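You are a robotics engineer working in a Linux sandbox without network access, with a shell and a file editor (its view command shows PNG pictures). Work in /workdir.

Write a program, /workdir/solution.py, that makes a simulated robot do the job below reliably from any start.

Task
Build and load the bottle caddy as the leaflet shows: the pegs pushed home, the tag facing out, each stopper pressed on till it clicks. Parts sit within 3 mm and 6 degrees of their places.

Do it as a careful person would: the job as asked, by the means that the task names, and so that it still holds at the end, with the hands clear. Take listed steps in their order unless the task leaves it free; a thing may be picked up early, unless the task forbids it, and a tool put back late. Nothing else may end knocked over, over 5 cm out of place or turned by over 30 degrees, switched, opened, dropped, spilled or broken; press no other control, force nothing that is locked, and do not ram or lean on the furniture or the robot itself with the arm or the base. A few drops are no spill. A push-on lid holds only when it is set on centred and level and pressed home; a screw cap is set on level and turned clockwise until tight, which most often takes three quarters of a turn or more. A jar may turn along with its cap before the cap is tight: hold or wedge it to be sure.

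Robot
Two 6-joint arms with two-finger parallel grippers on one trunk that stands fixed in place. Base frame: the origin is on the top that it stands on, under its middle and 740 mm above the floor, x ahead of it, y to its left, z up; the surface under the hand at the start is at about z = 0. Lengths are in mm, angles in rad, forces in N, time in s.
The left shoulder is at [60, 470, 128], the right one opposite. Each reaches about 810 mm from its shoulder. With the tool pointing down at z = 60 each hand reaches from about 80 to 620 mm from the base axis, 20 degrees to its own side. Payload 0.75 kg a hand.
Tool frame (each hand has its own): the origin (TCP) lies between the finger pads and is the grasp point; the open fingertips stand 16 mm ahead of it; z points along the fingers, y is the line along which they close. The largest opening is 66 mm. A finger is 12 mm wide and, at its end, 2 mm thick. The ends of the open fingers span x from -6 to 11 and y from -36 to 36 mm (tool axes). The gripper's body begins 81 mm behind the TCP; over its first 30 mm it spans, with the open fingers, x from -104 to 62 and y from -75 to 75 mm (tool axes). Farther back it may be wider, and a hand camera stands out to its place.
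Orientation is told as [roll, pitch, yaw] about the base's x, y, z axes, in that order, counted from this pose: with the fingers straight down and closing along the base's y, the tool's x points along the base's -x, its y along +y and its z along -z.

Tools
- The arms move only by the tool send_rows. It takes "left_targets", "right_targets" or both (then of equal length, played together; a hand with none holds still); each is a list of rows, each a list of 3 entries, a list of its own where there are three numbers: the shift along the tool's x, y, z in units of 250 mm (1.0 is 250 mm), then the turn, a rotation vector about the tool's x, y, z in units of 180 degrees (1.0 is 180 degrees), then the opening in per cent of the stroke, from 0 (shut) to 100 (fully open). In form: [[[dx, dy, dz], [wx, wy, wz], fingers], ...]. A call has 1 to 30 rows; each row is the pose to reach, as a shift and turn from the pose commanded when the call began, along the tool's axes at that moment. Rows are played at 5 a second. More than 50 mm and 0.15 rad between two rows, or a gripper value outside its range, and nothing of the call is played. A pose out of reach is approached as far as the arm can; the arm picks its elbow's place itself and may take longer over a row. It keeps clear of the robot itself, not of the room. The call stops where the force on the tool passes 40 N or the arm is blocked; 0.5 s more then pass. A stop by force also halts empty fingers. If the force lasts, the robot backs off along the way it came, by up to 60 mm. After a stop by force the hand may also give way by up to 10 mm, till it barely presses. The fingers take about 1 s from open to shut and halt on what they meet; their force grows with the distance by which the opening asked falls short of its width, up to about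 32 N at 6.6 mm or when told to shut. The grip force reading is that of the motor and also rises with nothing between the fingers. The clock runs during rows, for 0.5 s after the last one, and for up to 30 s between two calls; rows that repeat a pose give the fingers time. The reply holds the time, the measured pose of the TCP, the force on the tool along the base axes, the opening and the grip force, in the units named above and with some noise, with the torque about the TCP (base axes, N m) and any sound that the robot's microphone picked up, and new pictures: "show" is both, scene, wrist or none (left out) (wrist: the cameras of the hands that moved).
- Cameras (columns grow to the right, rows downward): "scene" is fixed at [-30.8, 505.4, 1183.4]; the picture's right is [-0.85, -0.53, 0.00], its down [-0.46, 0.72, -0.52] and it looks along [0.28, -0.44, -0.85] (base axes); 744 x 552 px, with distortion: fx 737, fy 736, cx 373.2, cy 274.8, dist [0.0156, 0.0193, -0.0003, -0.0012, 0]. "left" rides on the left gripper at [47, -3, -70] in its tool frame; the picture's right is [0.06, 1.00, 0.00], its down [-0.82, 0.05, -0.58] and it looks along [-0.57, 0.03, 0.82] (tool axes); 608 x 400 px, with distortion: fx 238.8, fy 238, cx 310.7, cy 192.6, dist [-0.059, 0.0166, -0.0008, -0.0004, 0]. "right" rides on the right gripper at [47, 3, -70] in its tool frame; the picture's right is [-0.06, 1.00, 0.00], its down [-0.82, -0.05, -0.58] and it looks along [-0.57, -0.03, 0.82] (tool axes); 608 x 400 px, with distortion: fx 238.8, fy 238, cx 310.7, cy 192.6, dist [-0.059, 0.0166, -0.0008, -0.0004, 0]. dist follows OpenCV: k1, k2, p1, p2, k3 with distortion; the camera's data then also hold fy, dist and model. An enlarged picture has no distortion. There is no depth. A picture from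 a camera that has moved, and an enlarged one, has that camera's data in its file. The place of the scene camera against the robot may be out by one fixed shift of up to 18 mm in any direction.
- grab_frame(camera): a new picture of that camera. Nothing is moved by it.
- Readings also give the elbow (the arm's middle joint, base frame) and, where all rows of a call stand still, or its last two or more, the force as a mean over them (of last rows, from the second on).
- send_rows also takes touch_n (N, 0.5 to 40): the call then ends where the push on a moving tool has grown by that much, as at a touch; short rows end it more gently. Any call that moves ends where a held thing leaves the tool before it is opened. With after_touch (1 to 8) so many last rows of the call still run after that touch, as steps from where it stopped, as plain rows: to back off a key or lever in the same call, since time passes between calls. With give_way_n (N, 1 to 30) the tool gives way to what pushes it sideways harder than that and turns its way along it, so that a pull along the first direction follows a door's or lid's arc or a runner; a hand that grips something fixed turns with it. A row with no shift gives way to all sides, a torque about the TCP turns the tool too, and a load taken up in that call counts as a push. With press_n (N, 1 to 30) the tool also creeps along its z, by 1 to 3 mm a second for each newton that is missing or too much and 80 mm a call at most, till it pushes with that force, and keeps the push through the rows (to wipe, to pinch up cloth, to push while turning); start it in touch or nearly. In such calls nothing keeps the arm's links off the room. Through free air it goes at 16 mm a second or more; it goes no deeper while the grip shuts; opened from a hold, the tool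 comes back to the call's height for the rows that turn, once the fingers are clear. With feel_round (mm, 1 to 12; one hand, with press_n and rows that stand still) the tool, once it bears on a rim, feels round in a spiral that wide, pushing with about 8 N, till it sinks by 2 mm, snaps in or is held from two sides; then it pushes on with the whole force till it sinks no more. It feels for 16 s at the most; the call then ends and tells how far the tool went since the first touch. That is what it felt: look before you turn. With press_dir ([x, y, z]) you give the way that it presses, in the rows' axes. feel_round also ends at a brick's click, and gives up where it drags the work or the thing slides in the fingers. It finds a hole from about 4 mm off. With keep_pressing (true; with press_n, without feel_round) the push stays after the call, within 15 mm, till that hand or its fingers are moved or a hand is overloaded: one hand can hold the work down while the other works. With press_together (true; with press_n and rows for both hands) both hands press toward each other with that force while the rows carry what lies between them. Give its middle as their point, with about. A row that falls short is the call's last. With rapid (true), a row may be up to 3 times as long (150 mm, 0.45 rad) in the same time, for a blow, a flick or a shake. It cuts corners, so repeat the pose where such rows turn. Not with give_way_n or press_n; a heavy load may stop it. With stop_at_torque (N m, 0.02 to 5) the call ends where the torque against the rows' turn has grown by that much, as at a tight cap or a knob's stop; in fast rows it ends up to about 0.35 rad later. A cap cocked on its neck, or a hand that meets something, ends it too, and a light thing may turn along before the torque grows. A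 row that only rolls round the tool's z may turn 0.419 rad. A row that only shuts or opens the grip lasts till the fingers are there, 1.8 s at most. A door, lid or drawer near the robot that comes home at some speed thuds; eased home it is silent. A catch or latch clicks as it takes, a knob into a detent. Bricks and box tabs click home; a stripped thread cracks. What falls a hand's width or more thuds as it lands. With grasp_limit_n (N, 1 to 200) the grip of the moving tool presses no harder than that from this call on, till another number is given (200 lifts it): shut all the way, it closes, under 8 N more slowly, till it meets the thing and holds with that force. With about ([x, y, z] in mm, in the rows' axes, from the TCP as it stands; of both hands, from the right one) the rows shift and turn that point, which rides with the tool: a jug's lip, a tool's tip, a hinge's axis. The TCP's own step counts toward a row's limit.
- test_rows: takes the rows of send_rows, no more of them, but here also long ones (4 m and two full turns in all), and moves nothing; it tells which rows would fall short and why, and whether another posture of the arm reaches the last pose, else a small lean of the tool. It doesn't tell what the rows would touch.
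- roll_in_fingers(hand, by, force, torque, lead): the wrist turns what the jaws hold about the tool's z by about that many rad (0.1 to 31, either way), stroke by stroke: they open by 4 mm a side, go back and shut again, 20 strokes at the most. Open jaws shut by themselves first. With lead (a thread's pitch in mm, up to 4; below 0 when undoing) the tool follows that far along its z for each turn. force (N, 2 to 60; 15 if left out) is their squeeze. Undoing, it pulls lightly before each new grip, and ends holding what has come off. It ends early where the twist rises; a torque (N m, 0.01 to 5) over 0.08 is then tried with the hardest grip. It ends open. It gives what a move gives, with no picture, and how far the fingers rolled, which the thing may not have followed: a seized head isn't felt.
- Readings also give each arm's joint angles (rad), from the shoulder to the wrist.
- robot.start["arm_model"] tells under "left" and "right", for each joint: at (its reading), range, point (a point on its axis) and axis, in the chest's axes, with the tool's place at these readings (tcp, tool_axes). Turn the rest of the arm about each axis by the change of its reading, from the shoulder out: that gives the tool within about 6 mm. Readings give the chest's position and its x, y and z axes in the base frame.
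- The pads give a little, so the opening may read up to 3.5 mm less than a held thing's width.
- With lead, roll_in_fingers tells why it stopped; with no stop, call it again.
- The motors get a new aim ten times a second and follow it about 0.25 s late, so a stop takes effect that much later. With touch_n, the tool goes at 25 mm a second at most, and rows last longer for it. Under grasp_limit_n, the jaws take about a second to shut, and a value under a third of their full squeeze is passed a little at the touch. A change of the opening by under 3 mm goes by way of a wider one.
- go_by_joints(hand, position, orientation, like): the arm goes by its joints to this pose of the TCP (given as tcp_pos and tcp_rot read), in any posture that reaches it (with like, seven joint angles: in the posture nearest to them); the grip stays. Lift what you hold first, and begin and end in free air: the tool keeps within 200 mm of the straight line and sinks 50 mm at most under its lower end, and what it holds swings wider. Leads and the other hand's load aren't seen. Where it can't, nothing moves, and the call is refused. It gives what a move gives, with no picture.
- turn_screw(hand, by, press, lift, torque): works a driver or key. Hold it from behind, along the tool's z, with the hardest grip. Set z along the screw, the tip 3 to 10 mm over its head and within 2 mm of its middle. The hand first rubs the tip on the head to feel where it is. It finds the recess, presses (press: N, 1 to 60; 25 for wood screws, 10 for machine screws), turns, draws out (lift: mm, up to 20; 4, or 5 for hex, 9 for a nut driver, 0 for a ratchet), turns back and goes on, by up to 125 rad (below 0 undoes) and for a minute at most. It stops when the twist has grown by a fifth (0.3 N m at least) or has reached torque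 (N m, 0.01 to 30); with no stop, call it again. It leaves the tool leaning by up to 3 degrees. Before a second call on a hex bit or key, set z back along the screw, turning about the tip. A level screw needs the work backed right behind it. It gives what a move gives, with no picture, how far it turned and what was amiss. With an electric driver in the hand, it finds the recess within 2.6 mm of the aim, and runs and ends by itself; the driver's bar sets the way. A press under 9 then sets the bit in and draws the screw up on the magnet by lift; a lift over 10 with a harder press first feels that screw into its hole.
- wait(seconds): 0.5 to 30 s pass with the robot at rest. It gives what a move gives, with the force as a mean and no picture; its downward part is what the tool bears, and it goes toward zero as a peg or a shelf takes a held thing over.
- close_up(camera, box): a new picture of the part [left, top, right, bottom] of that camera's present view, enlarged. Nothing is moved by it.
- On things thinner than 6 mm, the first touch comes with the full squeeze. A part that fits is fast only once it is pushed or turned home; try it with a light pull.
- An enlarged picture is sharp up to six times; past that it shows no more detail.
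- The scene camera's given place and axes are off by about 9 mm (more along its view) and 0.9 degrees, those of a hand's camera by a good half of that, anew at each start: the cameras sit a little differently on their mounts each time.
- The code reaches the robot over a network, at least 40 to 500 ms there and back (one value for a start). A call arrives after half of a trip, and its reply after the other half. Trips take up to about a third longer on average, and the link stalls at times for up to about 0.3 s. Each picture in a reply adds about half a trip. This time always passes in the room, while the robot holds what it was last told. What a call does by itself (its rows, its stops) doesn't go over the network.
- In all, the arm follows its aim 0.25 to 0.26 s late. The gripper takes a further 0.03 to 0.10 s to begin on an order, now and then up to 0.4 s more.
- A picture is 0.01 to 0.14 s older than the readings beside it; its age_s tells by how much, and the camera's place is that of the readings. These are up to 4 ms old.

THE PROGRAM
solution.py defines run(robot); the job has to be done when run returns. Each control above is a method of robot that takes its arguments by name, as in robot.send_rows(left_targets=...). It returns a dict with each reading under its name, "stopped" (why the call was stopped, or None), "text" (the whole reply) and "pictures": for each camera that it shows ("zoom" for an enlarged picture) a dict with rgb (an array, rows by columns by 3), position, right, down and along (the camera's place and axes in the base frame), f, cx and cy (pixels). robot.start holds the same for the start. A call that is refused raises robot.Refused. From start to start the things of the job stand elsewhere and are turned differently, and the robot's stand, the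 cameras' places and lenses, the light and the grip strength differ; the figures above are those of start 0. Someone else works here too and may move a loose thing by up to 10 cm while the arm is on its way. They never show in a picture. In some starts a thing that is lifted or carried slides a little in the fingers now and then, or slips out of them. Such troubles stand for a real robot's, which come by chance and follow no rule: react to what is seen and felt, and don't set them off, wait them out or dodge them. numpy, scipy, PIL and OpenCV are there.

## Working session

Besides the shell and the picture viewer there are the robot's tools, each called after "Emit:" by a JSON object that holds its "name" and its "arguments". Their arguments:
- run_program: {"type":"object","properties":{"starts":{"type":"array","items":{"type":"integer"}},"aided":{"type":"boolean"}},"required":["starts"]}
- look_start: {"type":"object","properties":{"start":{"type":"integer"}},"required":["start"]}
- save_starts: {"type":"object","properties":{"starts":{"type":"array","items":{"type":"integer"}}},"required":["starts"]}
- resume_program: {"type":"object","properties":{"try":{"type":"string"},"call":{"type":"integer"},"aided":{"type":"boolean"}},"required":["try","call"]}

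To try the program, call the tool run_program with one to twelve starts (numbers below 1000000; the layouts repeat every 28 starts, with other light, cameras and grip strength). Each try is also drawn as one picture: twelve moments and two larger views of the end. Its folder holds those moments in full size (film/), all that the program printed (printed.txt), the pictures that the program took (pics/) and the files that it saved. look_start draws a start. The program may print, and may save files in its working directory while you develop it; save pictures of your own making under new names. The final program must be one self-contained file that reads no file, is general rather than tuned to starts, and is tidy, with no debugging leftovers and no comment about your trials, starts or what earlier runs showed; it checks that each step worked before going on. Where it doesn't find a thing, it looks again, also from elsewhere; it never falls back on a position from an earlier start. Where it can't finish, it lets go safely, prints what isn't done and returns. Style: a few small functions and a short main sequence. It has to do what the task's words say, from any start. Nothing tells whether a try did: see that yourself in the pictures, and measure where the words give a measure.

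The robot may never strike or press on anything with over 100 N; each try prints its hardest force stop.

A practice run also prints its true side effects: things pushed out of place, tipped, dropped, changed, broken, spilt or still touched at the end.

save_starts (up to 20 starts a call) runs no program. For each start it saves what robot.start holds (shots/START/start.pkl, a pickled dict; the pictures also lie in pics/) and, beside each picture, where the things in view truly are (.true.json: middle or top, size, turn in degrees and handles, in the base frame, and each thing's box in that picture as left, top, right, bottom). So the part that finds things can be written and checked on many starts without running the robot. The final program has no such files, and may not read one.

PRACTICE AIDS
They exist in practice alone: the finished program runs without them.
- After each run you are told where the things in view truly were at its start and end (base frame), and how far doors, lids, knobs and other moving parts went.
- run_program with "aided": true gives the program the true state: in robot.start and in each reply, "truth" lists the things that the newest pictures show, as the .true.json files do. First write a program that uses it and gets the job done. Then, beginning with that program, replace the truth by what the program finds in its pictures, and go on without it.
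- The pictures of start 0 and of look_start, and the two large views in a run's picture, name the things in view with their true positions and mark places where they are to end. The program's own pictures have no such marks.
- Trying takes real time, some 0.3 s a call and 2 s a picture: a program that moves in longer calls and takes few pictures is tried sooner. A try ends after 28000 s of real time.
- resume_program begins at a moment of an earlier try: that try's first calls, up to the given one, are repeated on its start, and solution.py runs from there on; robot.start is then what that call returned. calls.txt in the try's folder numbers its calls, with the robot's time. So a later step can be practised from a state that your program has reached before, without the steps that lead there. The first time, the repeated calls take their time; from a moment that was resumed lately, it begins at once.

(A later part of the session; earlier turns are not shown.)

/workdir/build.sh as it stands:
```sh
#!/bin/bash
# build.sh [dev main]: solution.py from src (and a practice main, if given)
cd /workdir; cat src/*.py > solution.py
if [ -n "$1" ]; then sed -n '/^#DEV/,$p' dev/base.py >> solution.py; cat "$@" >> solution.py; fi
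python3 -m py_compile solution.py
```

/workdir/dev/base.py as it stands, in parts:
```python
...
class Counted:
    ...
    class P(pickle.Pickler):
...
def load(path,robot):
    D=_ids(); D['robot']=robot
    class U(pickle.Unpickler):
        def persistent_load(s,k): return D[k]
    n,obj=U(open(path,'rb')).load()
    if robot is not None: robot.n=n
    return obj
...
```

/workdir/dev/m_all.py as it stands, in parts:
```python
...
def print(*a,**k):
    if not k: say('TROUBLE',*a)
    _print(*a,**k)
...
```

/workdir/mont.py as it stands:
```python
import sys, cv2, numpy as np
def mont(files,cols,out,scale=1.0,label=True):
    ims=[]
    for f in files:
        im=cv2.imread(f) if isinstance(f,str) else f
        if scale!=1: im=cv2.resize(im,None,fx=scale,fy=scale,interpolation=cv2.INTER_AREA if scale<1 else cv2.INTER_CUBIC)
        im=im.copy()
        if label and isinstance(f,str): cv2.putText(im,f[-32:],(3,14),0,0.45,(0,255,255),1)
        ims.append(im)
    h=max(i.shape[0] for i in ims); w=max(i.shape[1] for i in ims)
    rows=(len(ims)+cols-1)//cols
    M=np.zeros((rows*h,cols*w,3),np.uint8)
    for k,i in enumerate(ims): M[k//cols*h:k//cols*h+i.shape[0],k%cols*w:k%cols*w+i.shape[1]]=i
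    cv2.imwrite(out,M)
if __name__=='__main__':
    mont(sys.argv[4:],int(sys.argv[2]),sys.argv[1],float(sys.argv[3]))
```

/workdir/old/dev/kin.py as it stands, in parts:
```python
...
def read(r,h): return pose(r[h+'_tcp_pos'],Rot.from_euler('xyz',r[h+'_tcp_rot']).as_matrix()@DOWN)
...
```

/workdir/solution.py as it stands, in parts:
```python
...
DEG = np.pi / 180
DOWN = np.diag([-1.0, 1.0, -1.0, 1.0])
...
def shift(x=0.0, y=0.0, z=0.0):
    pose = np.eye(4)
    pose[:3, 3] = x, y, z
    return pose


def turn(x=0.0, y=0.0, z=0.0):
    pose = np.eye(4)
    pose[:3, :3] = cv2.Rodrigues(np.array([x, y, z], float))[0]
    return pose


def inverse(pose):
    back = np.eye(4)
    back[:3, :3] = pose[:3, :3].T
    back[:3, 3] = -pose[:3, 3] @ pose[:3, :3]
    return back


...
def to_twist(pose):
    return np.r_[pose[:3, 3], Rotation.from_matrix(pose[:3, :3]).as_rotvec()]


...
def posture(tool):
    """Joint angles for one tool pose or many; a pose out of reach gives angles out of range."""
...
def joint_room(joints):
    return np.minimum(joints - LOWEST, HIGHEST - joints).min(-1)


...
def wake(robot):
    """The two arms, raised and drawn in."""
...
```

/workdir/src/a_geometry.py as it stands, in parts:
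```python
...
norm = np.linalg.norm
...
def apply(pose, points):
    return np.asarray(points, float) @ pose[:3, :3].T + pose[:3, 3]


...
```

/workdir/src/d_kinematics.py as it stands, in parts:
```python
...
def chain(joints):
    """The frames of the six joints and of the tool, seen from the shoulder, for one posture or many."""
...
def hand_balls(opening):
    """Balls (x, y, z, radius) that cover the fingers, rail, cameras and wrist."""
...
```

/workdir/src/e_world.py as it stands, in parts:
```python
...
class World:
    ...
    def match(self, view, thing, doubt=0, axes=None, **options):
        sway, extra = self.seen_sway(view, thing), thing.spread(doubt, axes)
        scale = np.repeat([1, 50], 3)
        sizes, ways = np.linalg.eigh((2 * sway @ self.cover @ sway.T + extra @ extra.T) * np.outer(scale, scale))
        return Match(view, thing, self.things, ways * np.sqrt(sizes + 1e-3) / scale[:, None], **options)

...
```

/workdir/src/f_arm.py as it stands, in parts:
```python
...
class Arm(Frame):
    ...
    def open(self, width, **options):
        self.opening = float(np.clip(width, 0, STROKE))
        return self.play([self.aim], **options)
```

View /workdir/v/a.png

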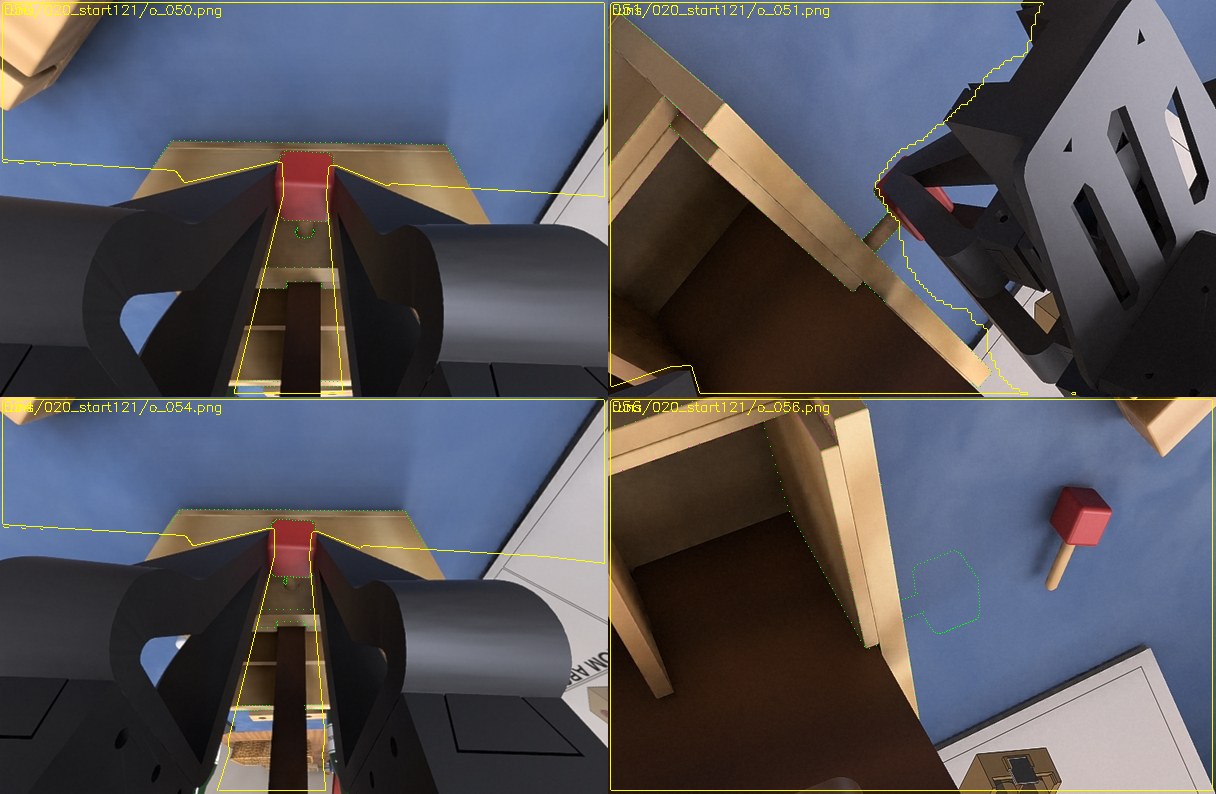

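```bash
cd /workdir && python3 - <<'E'
import glob,re
for d in sorted(glob.glob('runs/020*')):
    L=open(d+'/log.txt').read().split('\n'); out=[]; last=None; P=False
    for i,l in enumerate(L):
        if l.startswith('== ') : out.append('|' if 'peg' in l else ''); P=False; on='peg' in l
        if 'found' in l[:6] or 'LOOK' in l: continue
        if l.startswith('PRESS_PEGS'): on=False; out.append('PP')
        if l.startswith('RESULT peg'): out.append('R'+l.split('[')[1].split()[2])
        if i>1 and re.match(r'o\d+ c\d+ peg',l) and 'rel' in l and not L[i+1].startswith('o'):
            v=[float(x) for x in l.split('rel [')[1].strip(' ]').split()]
            if -27<v[2]<0 and abs(v[0])<10: out.append('(%.1f %.1f %.0f /%.0f %.0f)'%tuple(v[:5]))
    print(d[-3:],' '.join(o for o in out if o))
E
```

```text
112 | (-0.9 0.7 -20 /0 -0) (-1.4 0.6 -3 /-0 0) R-2.5 | (-0.4 0.1 -19 /0 2) (-0.5 -0.1 -2 /0 0) R-0.4 PP R-0.7 R0.7
118 | (-0.2 -0.1 -19 /-0 -1) (-0.4 -0.3 -5 /0 1) R-5.5 | (-0.2 0.9 -24 /-1 -1) (-0.2 -0.4 -18 /-0 -0) (-1.2 -0.5 -11 /-0 0) (-2.0 -0.0 -10 /1 -8) R-8.6 PP R-0.2 R0.4
120 | (0.7 0.9 -25 /-0 0) (0.3 -0.1 -19 /-1 -0) (-2.2 0.5 -14 /0 0) (-0.9 -0.5 -9 /0 -0) R-7.4 | (-0.2 -0.1 -18 /-0 -0) (-0.5 -0.5 -2 /1 0) R-3.9 PP R0.7 R0.
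121 | (0.7 -0.3 -18 /0 -0) (-0.8 -0.5 -3 /-0 0) R-3.9 | (-0.1 0.4 -19 /0 -0) (-0.2 1.1 -13 /2 0) (-0.3 1.2 -13 /2 -1) (-3.4 1.5 -13 /2 -1)
122 | (-0.6 -0.3 -21 /0 0) (-0.7 0.0 -4 /-0 0) R-1.1 | (0.2 -0.7 -20 /-1 -0) (-0.4 -0.5 -3 /-0 2) R-4.5 PP R-0.1 R-0.1
123 | (1.0 0.8 -16 /-0 -1) (-0.2 0.5 -0 /-0 0) R-0.8 | (-0.1 -0.2 -18 /0 0) (-0.2 -0.4 -2 /0 0) R-2.5 PP R-1. R0.8
124 | (-0.3 -0.5 -21 /0 1) (-0.3 -0.3 -4 /1 0) R-2.2 | (-0.2 -0.6 -18 /0 -0) (-1.4 -0.4 -2 /-0 -0) R-1.8 PP R-0.3 R1.9
125 | (-0.4 0.6 -21 /0 2) (-0.8 -0.1 -6 /1 -0) R-4.4 | (1.1 -0.6 -21 /0 -0) (0.2 0.0 -3 /-0 0) R-4.4 PP R-0.6 R-0.3
127 | (1.6 -2.1 -25 /-0 0) (3.9 -4.5 -26 /0 0) (2.5 -4.1 -26 /0 0) (0.7 -0.4 -20 /1 -2) (1.0 0.6 -8 /2 -5) R-7.7 |
129 | (-0.2 -0.4 -25 /0 -0) (-0.4 0.1 -19 /-0 0) (-0.7 0.7 -5 /-0 -0) R-4. | (0.8 -0.6 -20 /0 2) (1.4 0.1 -15 /0 1) (-0.0 -0.7 -13 /1 -1) (0.2 -0.1 -12 /0 -1) R-8.9 PP R0.7 R0.2
130 | (-0.3 -0.5 -21 /0 0) (-0.7 -0.7 -4 /-0 -0) R-2.9 | (-0.1 -0.8 -25 /-0 -0) (1.0 -0.5 -25 /0 1) (0.6 0.1 -24 /1 2) (-1.9 -1.7 -24 /-1 -1) (1.5 -0.0 -21 /0 -1) (1.0 0.2 -19 /0 0) (0.9 -0.3 -5 /-1 0) R-3.8 PP R-0.1 R0.2
133 | (-0.5 -0.3 -18 /0 -0) (0.6 -0.1 -3 /0 0) R-4.6 | (-0.5 -0.7 -19 /0 -0) (-1.5 -0.1 -7 /0 1) R-5. PP R-0.2 R-0.9
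```

```bash
cd /workdir && grep -h "EXTRA" runs/020*/log.txt | sed 's/.*EXTRA//; s/[0-9.]\+/N/g' | cut -c1-150 | sort | uniq -c | sort -rn | head; for d in runs/020*; do echo -n "${d: -3}:$(grep -c EXTRA $d/log.txt) "; done; echo; python3 - <<'E'
exec(open('dev/base.py').read())
f=open('runs/020_start127/touch.pkl','rb'); R=[]
while True:
    try: R.append(pickle.load(f))
    except EOFError: break
ex={int(l.split()[0][1:]) for l in open('runs/020_start127/log.txt') if 'EXTRA' in l}
last=None
for n,side,aim,j,sag,F in R:
    if n in ex and (last is None or abs(j-last).max()>0.03):
        last=j; T=chain(j)[6]; B=hand_balls(50); P=apply(T,B[:,:3]); r=norm(P[:,:2],axis=1)-B[:,3]; k=np.argsort(r)[:2]
        print(n,j,T[:3,3]+[0,0,128],T[:3,2],'nearest',*[(B[i],round(r[i]),round(P[i,2]+128)) for i in k])
E
rm -f v/a.png; python3 mont.py v/a.png 2 1 runs/020_start127/film/0[89]*.png
```

```text
     48  left hand out of reach, approached as far as the arm can: row N (row N: the arm would meet the robot's body; short by N mm and N rad)
      1  stopped in row N (left hand): the held thing left the tool; the commanded pose is now the measured one
112:0 118:0 120:0 121:0 122:0 123:0 124:0 125:0 127:48 129:0 130:0 133:1 
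231 [-0.29 -0.43  2.56  0.19  1.21  0.72] [150.5  -7.6  73.9] [-0.13  0.22 -0.97] nearest (array([ 12., -62., -93.,  16.]), 96, 168) (array([ 15., -43., -48.,  16.]), 99, 125)
234 [-0.27 -0.37  2.62  0.21  1.11  0.72] [146.   -1.5  49.4] [-0.15  0.23 -0.96] nearest (array([ 12., -62., -93.,  16.]), 91, 144) (array([ 15., -43., -48.,  16.]), 94, 101)
248 [-0.3  -0.45  2.56  0.19  1.21  0.72] [150.3  -8.5  75.6] [-0.11  0.22 -0.97] nearest (array([ 12., -62., -93.,  16.]), 95, 169) (array([ 15., -43., -48.,  16.]), 98, 126)
251 [-0.26 -0.38  2.63  0.22  1.08  0.73] [147.3  -0.9  47.7] [-0.12  0.23 -0.97] nearest (array([ 12., -62., -93.,  16.]), 89, 141) (array([ 15., -43., -48.,  16.]), 94, 98)
265 [-0.3  -0.45  2.57  0.19  1.21  0.73] [150.1  -8.3  75.9] [-0.11  0.22 -0.97] nearest (array([ 12., -62., -93.,  16.]), 94, 169) (array([ 15., -43., -48.,  16.]), 97, 126)
268 [-0.26 -0.38  2.63  0.21  1.08  0.73] [148.3  -1.4  46.8] [-0.12  0.22 -0.97] nearest (array([ 12., -62., -93.,  16.]), 91, 140) (array([ 15., -43., -48.,  16.]), 95, 97)
282 [-0.29 -0.45  2.56  0.19  1.22  0.73] [150.5  -8.1  77.4] [-0.12  0.22 -0.97] nearest (array([ 12., -62., -93.,  16.]), 95, 171) (array([ 15., -43., -48.,  16.]), 98, 128)
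285 [-0.27 -0.39  2.62  0.21  1.11  0.72] [146.8  -2.8  51.9] [-0.12  0.22 -0.97] nearest (array([ 12., -62., -93.,  16.]), 90, 145) (array([ 15., -43., -48.,  16.]), 94, 103)
299 [-0.3  -0.44  2.57  0.2   1.2   0.72] [150.3  -7.9  73.9] [-0.11  0.22 -0.97] nearest (array([ 12., -62., -93.,  16.]), 94, 167) (array([ 15., -43., -48.,  16.]), 98, 124)
302 [-0.27 -0.4   2.63  0.21  1.1   0.73] [146.2  -2.1  51.2] [-0.12  0.22 -0.97] nearest (array([ 12., -62., -93.,  16.]), 89, 145) (array([ 15., -43., -48.,  16.]), 93, 102)
316 [-0.3  -0.45  2.56  0.19  1.21  0.73] [150.7  -8.6  76.9] [-0.11  0.22 -0.97] nearest (array([ 12., -62., -93.,  16.]), 95, 170) (array([ 15., -43., -48.,  16.]), 98, 127)
319 [-0.26 -0.38  2.63  0.21  1.08  0.73] [147.8  -1.2  47.6] [-0.12  0.23 -0.97] nearest (array([ 12., -62., -93.,  16.]), 90, 141) (array([ 15., -43., -48.,  16.]), 94, 98)
333 [-0.3  -0.45  2.57  0.19  1.21  0.73] [150.2  -8.4  75.5] [-0.11  0.22 -0.97] nearest (array([ 12., -62., -93.,  16.]), 94, 168) (array([ 15., -43., -48.,  16.]), 97, 126)
336 [-0.28 -0.41  2.62  0.21  1.11  0.72] [146.3  -4.1  53.7] [-0.11  0.23 -0.97] nearest (array([ 12., -62., -93.,  16.]), 89, 147) (array([ 15., -43., -48.,  16.]), 93, 104)
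350 [-0.29 -0.44  2.57  0.2   1.2   0.74] [151.   -5.9  73.5] [-0.11  0.23 -0.97] nearest (array([ 12., -62., -93.,  16.]), 94, 167) (array([ 15., -43., -48.,  16.]), 98, 124)
353 [-0.29 -0.39  2.62  0.21  1.11  0.69] [147.5  -5.2  52.1] [-0.12  0.23 -0.97] nearest (array([ 12., -62., -93.,  16.]), 92, 145) (array([ 15., -43., -48.,  16.]), 95, 102)
```

View /workdir/v/a.png

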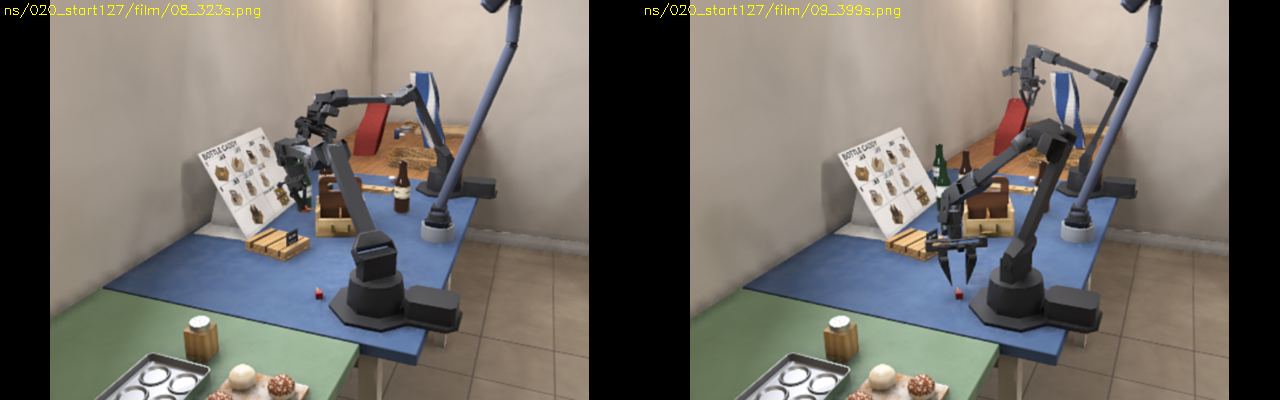

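```bash
cd /workdir && cat > dev/m_body.py <<'E'
def run(robot):
    L,R=arms=wake(robot); out=[]; G=np.random.default_rng(int(robot.start['left_tcp_pos'][0]*10)); a=L if G.uniform()<0.5 else R
    while len(out)<260:
        az=G.uniform(-2,2); r=G.uniform(110,200); z=G.choice([20,20,60,120,175])
        lean=G.uniform(0,46)*DEG; d=G.uniform(-np.pi,np.pi)
        T=turn(z=az)@shift(r,0,z-128)@turn(lean*np.cos(d),lean*np.sin(d))@turn(z=G.uniform(-2.6,2.6))@DOWN
        j=posture(T); h=posture(turn(z=az)@shift(110,0,40)@turn(z=-az)@T)
        if joint_room(j)<0 or joint_room(h)<0: continue
        path=list(np.linspace(a.aim,h,8)[1:])+list(np.linspace(h,j,4)[1:])
        rows=[[(t[:3]/250).tolist(),(t[3:]/np.pi).tolist(),70] for q in path for t in [to_twist(inverse(chain(a.aim)[6])@chain(q)[6])]]
        try: out.append((a.side,j,robot.test_rows(**{a.side+'_targets':rows})['text']))
        except robot.Refused as e: out.append((a.side,j,'REFUSED '+str(e)))
    pickle.dump(out,open('body.pkl','wb'))
E
cp solution.py /tmp/sol020.py; ./build.sh dev/m_body.py
```

```text
(no output)
```

Emit:
{"name": "run_program", "arguments": {"starts": [15], "aided": true}}

```text
start 15: the program ran to its end; ended at 20 s after 267 calls; force stops 0; side effects: none; picture: runs/021_start15/film.png
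truly, at the start (base frame, mm): bottle caddy middle [310.0, 30.0, 43.0], turned -165.0 degrees; cross divider middle [425.0, 251.0, 41.0], turned -14.0 degrees; handle board middle [478.0, 238.0, 92.0], turned -104.0 degrees; chalk tag middle [377.0, 263.0, 39.0], turned -104.0 degrees; locking peg middle [570.0, 330.0, 9.0], turned -23.0 degrees; locking peg middle [207.0, 467.0, 9.0], turned -59.0 degrees; small brown bottle middle [461.0, -234.0, 89.0], turned -65.0 degrees; small brown bottle middle [159.0, -186.0, 89.0], turned 15.0 degrees; small green bottle middle [484.0, -77.0, 89.0], turned -10.0 degrees; small green bottle middle [598.0, -298.0, 89.0], turned -122.0 degrees; yellow stopper middle [428.0, -143.0, 14.0], turned -169.0 degrees; yellow stopper middle [301.0, -147.0, 14.0], turned 53.0 degrees; white stopper middle [272.0, -490.0, 14.0], turned -48.0 degrees; white stopper middle [510.0, -463.0, 14.0], turned 117.0 degrees; stopper block middle [338.0, -365.0, 8.0], turned -90.0 degrees; slotted board stand middle [429.0, 250.0, 15.0], turned -104.0 degrees
truly, at the end (base frame, mm): bottle caddy middle [310.0, 30.0, 43.0], turned -165.0 degrees; cross divider middle [425.0, 251.0, 41.0], turned -14.0 degrees; handle board middle [478.0, 238.0, 92.0], turned -104.0 degrees; chalk tag middle [377.0, 263.0, 39.0], turned -104.0 degrees; locking peg middle [570.0, 330.0, 9.0], turned -23.0 degrees; locking peg middle [207.0, 467.0, 9.0], turned -59.0 degrees; small brown bottle middle [461.0, -234.0, 89.0], turned -65.0 degrees; small brown bottle middle [159.0, -186.0, 89.0], turned 15.0 degrees; small green bottle middle [484.0, -77.0, 89.0], turned -10.0 degrees; small green bottle middle [598.0, -298.0, 89.0], turned -122.0 degrees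; yellow stopper middle [428.0, -143.0, 14.0], turned -169.0 degrees; yellow stopper middle [301.0, -147.0, 14.0], turned 53.0 degrees; white stopper middle [272.0, -490.0, 14.0], turned -48.0 degrees; white stopper middle [510.0, -463.0, 14.0], turned 117.0 degrees; stopper block middle [338.0, -365.0, 8.0], turned -90.0 degrees; dial thermometer middle [338.0, 775.0, 43.0], turned -90.0 degrees
```

```bash
cd /workdir; python3 - <<'E'
exec(open('dev/base.py').read())
import collections
O=pickle.load(open(glob.glob('runs/021*/body.pkl')[0],'rb'))
print(collections.Counter(re.sub(r'[0-9.]+','N',t)[:130] for _,_,t in O).most_common(5))
bad=np.array(['body' in t or 'itself' in t for _,_,t in O]); J=np.array([j for _,j,_ in O]); F=chain(J); T=F[6]
print(bad.mean())
B=hand_balls(46); P=B[:,:3]@np.swapaxes(T[:,:3,:3],1,2)+T[:,None,:3,3]+[0,0,128]
best=[]
for name,sel in (('all',slice(None)),('fing',slice(0,26)),('rail',slice(26,38)),('body',slice(26,None)),('nocam',[i for i in range(len(B)) if i not in(38,39,40)])):
  for top in (40,80,110,130,150,180,220,260):
    d=(np.hypot(norm(P[...,:2],axis=2),np.maximum(P[...,2]-top,0))-B[:,3])[:,sel].min(1)
    e,th=min((((d<th)!=bad).sum(),th) for th in range(40,160)); best.append((e,name,top,th,d[bad].max().round(),d[~bad].min().round()))
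print(*sorted(best)[:6],sep='\n')
E
```

```text
[('every row is in reach', 169), ("left hand would fall short: row N (row N: the arm would meet the robot's body; short by N mm and N rad; no clear posture reaches t", 53), ("left hand would fall short: row N, N (row N: the arm would meet the robot's body; short by N mm and N rad; no clear posture reache", 12), ('left hand would fall short: row N, N, N, N (row N: joint N at its end (N is at the shoulder); short by N mm and N rad; no clear po', 10), ('left hand would fall short: row N, N, N, N (row N: joint N at its end (N is at the shoulder); short by N mm and N rad; another pos', 9)]
0.25
(np.int64(22), 'fing', 40, 112, np.float64(125.0), np.float64(73.0))
(np.int64(22), 'nocam', 40, 112, np.float64(124.0), np.float64(73.0))
(np.int64(23), 'all', 40, 112, np.float64(124.0), np.float64(73.0))
(np.int64(28), 'nocam', 80, 97, np.float64(117.0), np.float64(53.0))
(np.int64(29), 'fing', 80, 97, np.float64(123.0), np.float64(59.0))
(np.int64(30), 'all', 80, 97, np.float64(117.0), np.float64(53.0))
```

```bash
cd /workdir && cat build.sh && wc -l src/* && cat src/a_geometry.py src/b_shapes.py
```

```text
#!/bin/bash
# build.sh [dev main]: solution.py from src (and a practice main, if given)
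cd /workdir; cat src/*.py > solution.py
if [ -n "$1" ]; then sed -n '/^#DEV/,$p' dev/base.py >> solution.py; cat "$@" >> solution.py; fi
python3 -m py_compile solution.py
   110 src/a_geometry.py
   176 src/b_shapes.py
   156 src/c_vision.py
    92 src/d_kinematics.py
    86 src/e_world.py
   322 src/f_arm.py
    71 src/g_look.py
   231 src/h_find.py
   134 src/j_handle.py
   176 src/k_fit.py
   237 src/l_plan.py
   232 src/m_main.py
  2023 total
import itertools
import re
from contextlib import contextmanager, suppress
from functools import partial

import cv2
import numpy as np
from scipy import ndimage
from scipy.spatial.transform import Rotation

cv2.setNumThreads(1)
DEG = np.pi / 180
DOWN = np.diag([-1.0, 1.0, -1.0, 1.0])
UP = np.array([0.0, 0.0, 1.0])
CHANCE = np.random.default_rng(0)
norm = np.linalg.norm


class Trouble(Exception):
    """A step did not work out."""


class Lost(Exception):
    """A thing that the job needs is gone."""


def cheapest(options):
    """Of tuples that begin with a cost, the one with the least."""
    return min(options, key=lambda option: option[0], default=(np.inf,))


# ---------------------------------------------------------------- poses (4 x 4, mm)

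def shift(x=0.0, y=0.0, z=0.0):
    pose = np.eye(4)
    pose[:3, 3] = x, y, z
    return pose


def turn(x=0.0, y=0.0, z=0.0):
    pose = np.eye(4)
    pose[:3, :3] = cv2.Rodrigues(np.array([x, y, z], float))[0]
    return pose


def inverse(pose):
    back = np.eye(4)
    back[:3, :3] = pose[:3, :3].T
    back[:3, 3] = -pose[:3, 3] @ pose[:3, :3]
    return back


def apply(pose, points):
    return np.asarray(points, float) @ pose[:3, :3].T + pose[:3, 3]


def from_twist(twist):
    return shift(*twist[:3]) @ turn(*twist[3:])


def to_twist(pose):
    return np.r_[pose[:3, 3], Rotation.from_matrix(pose[:3, :3]).as_rotvec()]


def adjoint(pose):
    """Carries a twist from the pose's own frame to the frame that it is given in."""
    spin = pose[:3, :3]
    return np.block([[spin, np.cross(pose[:3, 3], spin.T).T], [np.zeros((3, 3)), spin]])


def unit(vectors):
    return vectors / np.maximum(norm(vectors, axis=-1, keepdims=True), 1e-9)


def wrap(angle):
    return (angle + np.pi) % (2 * np.pi) - np.pi


def heading(vector):
    return np.arctan2(vector[1], vector[0])


def on_table(x, y, yaw=0.0, z=0.0):
    return shift(x, y, z) @ turn(z=yaw)


def levelled(pose, z=0.0):
    return on_table(*pose[:2, 3], heading(pose[:3, 0]), z)


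class Frame:
    """A pose, given in a parent frame or on the table."""

    def __init__(self, local, parent=None):
        self.local, self.parent = local, parent

    @property
    def pose(self):
        return self.local if self.parent is None else self.parent.pose @ self.local

    def effects(self):
        return adjoint(self.pose)

    def correct(self, error):
        self.local = self.local @ from_twist(error)

    def spread(self, doubt, axes=None):
        """Columns of own twists for a doubt in mm and degrees along the axes (level ones if left out)."""
        axes = shift(*self.pose[:3, 3]) if axes is None else axes
        return adjoint(inverse(self.pose) @ axes) * doubt * np.repeat([1, DEG], 3)


# ---------------------------------------------------------------- the kit's shapes

COLOURS = np.array([(80, 112, 165), (190, 155, 105), (150, 110, 25), (80, 45, 33), (42, 44, 50),
                    (175, 55, 60), (225, 185, 40), (215, 215, 220), (58, 36, 30), (28, 62, 36), (130, 100, 62)], float)
TABLE, WOOD, BRASS, WALNUT, SLATE, RED, YELLOW, WHITE, BROWN, GREEN, SHADED_WOOD = range(11)


def block(xs, ys, zs, colour, mirror=""):
    """A box, with its mirror images in x and y where asked."""
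    return [(np.sort([np.multiply(xs, sx), np.multiply(ys, sy), zs], axis=1).T, colour)
            for sx in ([1, -1] if "x" in mirror else [1])
            for sy in ([1, -1] if "y" in mirror else [1])]


class Shape:
    """Boxes and a profile of (radius, z, colour) turned about z, with points along its edges."""

    def __init__(self, blocks=(), profile=(), spacing=3.0, blind=None, rounded=False):
        self.boxes = np.array([box for box, _ in blocks], float).reshape(-1, 2, 3)
        self.profile = np.array(profile, float).reshape(-1, 3)
        self.colours = np.r_[[colour for _, colour in blocks], self.profile[1:, 2]].astype(int)
        self.spacing = spacing
        points, along = self._box_edges()
        keep = np.ones(len(points), bool) if blind is None else ~blind(points)
        self.points, self.along = points[keep], along[keep]
        self.sharp = 0 if rounded else len(self.points)
        rims = [(s * r, s * r, z) for r, z, _ in self.profile for s in (1, -1)]
        corners = np.r_[self.boxes.reshape(-1, 3), np.reshape(rims, (-1, 3))]
        self.bounds = np.array([corners.min(0), corners.max(0)])

    def _box_edges(self):
        points, along = [np.zeros((0, 3))], [np.zeros((0, 3))]
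        for box, axis, i, j in itertools.product(self.boxes, range(3), (0, 1), (0, 1)):
            d, u, v = np.roll(np.eye(3), -axis, axis=0)
            length = (box[1] - box[0]) @ d
            count = max(1, round(length / self.spacing))
            line = box[0] * d + box[i] * u + box[j] * v + np.outer((np.arange(count) + 0.5) / count * length, d)
            probes = line[:, None, None] + 0.05 * np.array([u + v, u - v, v - u, -u - v])[:, None]
            filled = ((probes > self.boxes[:, 0]) & (probes < self.boxes[:, 1])).all(3).any(2).sum(1)
            points.append(line[filled % 2 == 1])
            along.append(np.tile(d, (len(points[-1]), 1)))
        return np.concatenate(points), np.concatenate(along)

    def edges(self, eye):
        """Edge points and directions, with the outline of the turned part as seen from eye."""
        points, along = [self.points], [self.along]
        facing, distance = heading(eye), norm(eye[:2]) + 1e-6
        for (r0, z0, _), (r1, z1, _) in zip(self.profile, self.profile[1:]):
            if r1 > 0:
                angle = np.arange(0, 2 * np.pi, self.spacing / r1)
                points.append(np.c_[r1 * np.cos(angle), r1 * np.sin(angle), z1 + 0 * angle])
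                along.append(np.c_[-np.sin(angle), np.cos(angle), 0 * angle])
            if abs(z1 - z0) < self.spacing:
                continue
            cosine = (r0 + (r1 - r0) / (z1 - z0) * (eye[2] - z0)) / distance
            for side in (1, -1) if abs(cosine) < 1 else ():
                spin = turn(z=facing + side * np.arccos(cosine))
                line = np.linspace(*apply(spin, [(r0, 0, z0), (r1, 0, z1)]), int(abs(z1 - z0) / self.spacing) + 2)
                points.append(line[1:-1])
                along.append(unit(line[2:] - line[1:-1]))
        return np.concatenate(points), np.concatenate(along)

    def cast(self, eye, rays):
        """How far along each ray the shape is met, and its colour there."""
        depth, colour = np.full(len(rays), np.inf), np.zeros(len(rays), int)
        near = np.flatnonzero(np.isfinite(cast_boxes(self.bounds[None], eye, rays)[:, 0]))
        if len(near):
            hits = np.c_[cast_boxes(self.boxes, eye, rays[near]), cast_profile(self.profile, eye, rays[near])]
            depth[near] = hits.min(1)
            colour[near] = self.colours[hits.argmin(1)]
            wooden = np.flatnonzero((colour == WOOD) & np.isfinite(depth))
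            height = eye[2] + depth[wooden] * rays[wooden, 2]
            colour[wooden[(abs(height[:, None] - self.boxes[:, 1, 2]) > 1e-3).all(1)]] = SHADED_WOOD
        return depth, colour


class Drilled(Shape):
    """A shape with the dark peg holes in its end walls."""

    def edges(self, eye):
        points, along = super().edges(eye)
        sine, cosine = np.sin(np.arange(24) * np.pi / 12), np.cos(np.arange(24) * np.pi / 12)
        rim = np.c_[np.full(24, np.copysign(78, eye[0])), 3.7 * cosine, 68 + 3.7 * sine]
        return np.r_[points, rim], np.r_[along, np.c_[0 * sine, -sine, cosine]]

    def cast(self, eye, rays):
        depth, colour = super().cast(eye, rays)
        met = eye + np.minimum(depth, 1e6)[:, None] * rays
        return depth, np.where(np.hypot(met[:, 1], met[:, 2] - 68) < 3.7, WALNUT, colour)


def cast_boxes(boxes, eye, rays):
    slabs = (boxes - eye)[None] / np.where(rays == 0, 1e-12, rays)[:, None, None]
    enter, leave = slabs.min(2).max(2), slabs.max(2).min(2)
    return np.where((enter < leave) & (leave > 0), enter, np.inf)


def cast_profile(profile, eye, rays):
    (r0, z0), (r1, z1) = profile[:-1, :2].T, profile[1:, :2].T
    z1 = np.where(z1 == z0, z0 + 0.02, z1)
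    slope = (r1 - r0) / (z1 - z0)
    radius, grow = r0 + slope * (eye[2] - z0), slope * rays[:, 2:]
    a = (rays[:, :2] ** 2).sum(1)[:, None] - grow ** 2 + 1e-12
    b = (rays[:, :2] @ eye[:2])[:, None] - radius * grow
    square = b ** 2 - a * (eye[:2] @ eye[:2] - radius ** 2)
    roots = (np.multiply.outer([-1, 1], np.sqrt(np.maximum(square, 0))) - b) / a
    z = eye[2] + roots * rays[:, 2:]
    return np.where((square > 0) & (roots > 0) & ((z - z0) * (z - z1) <= 0), roots, np.inf).min(0)


def cast_things(things, eye, rays):
    depth, colour = np.full(len(rays), np.inf), np.full(len(rays), TABLE)
    for thing in things:
        far, paint = thing.shape.cast(apply(inverse(thing.pose), eye), rays @ thing.pose[:3, :3])
        colour, depth = np.where(far < depth, paint, colour), np.minimum(far, depth)
    return depth, colour


class Thing(Frame):
    def __init__(self, name, shape, local, parent=None):
        super().__init__(local, parent)
        self.name, self.shape = name, shape

    @property
    def corners(self):
        return apply(self.pose, list(itertools.product(*self.shape.bounds.T)))

    @property
    def middle(self):
        return apply(self.pose, self.shape.bounds.mean(0))


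def bottle_shape(glass):
    return Shape(profile=[(0, 0, glass), (26, 0, glass), (27.5, 2.5, glass), (27.6, 55.4, glass), (27.9, 95.3, WHITE),
                          (26.7, 101, glass), (24.1, 110, glass), (15.3, 126.5, glass), (12, 163, glass),
                          (13.3, 165, glass), (13.3, 177.8, glass), (0, 177.8, glass)])


def stopper_shape(cap):
    return Shape(profile=[(0, 0, cap), (6, 0, cap), (8.4, 4, cap), (8.4, 10, cap), (13.5, 10, RED), (13.6, 13, RED),
                          (13.9, 25, cap), (12, 27.5, cap), (0, 28, cap)], spacing=1.5)


CADDY = Drilled(block((-78, 78), (-77, 77), (0, 8), WOOD)
                + block((69, 78), (-77, 77), (8, 85.8), WOOD, "x")
                + block((64.1, 69), (6.7, 71), (8, 85.8), WOOD, "xy")
                + block((-69, 69), (71, 77), (8, 59.7), WOOD, "y")
                + block((3.7, 64.1), (67.1, 71), (8, 59.7), WOOD, "xy")
                + block((25.8, 28.8), (-84.6, -77), (18, 46), BRASS, "x")
                + block((21.8, 25.8), (-84.6, -82.2), (18, 46), BRASS, "x")
                + block((-28.8, 28.8), (-84.6, -77), (15, 18), BRASS))
STAND = Shape(block((-60, 60), (-75, 75), (0, 8), WOOD)
              + [part for ys in ((-75, -57.7), (-52.3, -8.7), (-1.3, 43.3), (56.7, 75))
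                 for part in block((-60, 60), ys, (8, 29.6), WOOD)])
DIVIDER = Shape(block((-70.3, 70.3), (-2.95, 2.95), (0, 33), WOOD)
                + block((6.9, 70.3), (-2.95, 2.95), (33, 66), WOOD, "x"), spacing=2)
HANDLE = Shape(block((3.7, 68.3), (-6, 6), (0, 34), WALNUT, "x") + block((-68.3, 68.3), (-6, 6), (34, 120), WALNUT)
               + block((43, 68.3), (-6, 6), (120, 148), WALNUT, "x") + block((-60, 60), (-6, 6), (148, 168), WALNUT),
               spacing=2, blind=lambda p: ((abs(p[:, 0]) > 48) & (p[:, 2] > 147))
               | ((abs(abs(p[:, 0]) - 38) < 6) & (abs(p[:, 2] - 134) < 15)))
TAG = Shape(block((-24.9, 24.9), (-1.95, 1.95), (0, 62), SLATE), spacing=1.5)
PEG = Shape([part for half in 7.45 + 1.3 * np.eye(3) for part in block(*np.outer(half, (-1, 1)), RED)],
            [(3, 8.6, WOOD), (3, 32, WOOD), (1.8, 34, WOOD), (0, 34, WOOD)], spacing=1.2, rounded=True)
STRIP = Shape(block((-22, 22), (-100, 100), (0, 16), WOOD))
BOTTLES = {glass: bottle_shape(glass) for glass in (BROWN, GREEN)}
STOPPERS = {cap: stopper_shape(cap) for cap in (YELLOW, WHITE)}
LEAFLET = Shape(block((-210, 210), (0, 3), (0, 297), WHITE), spacing=8)
LEAFLET_FOOT = Shape(block((-210, 210), (0, 190), (0, 2), WHITE), spacing=8)
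ROOM = Shape(block((-2000, 0), (-2000, 2000), (-500, 0), TABLE) + block((0, 500), (-2000, 2000), (0, 900), TABLE)
             + block((-2000, 0), (660, 2000), (0, 200), TABLE, "y"), spacing=4000)
POST = Shape(profile=[(0, 0, SLATE), (50, 0, WHITE), (50, 45, WHITE), (35, 110, SLATE), (0, 110, SLATE)])
POLE = Shape(block((-18, 18), (-18, 18), (0, 900), SLATE), spacing=300)
FOOT = Shape(profile=[(0, 0, SLATE), (105, 0, SLATE), (105, 12, SLATE), (68, 13, SLATE), (62, 80, SLATE),
                      (50, 170, SLATE), (0, 170, SLATE)])
```

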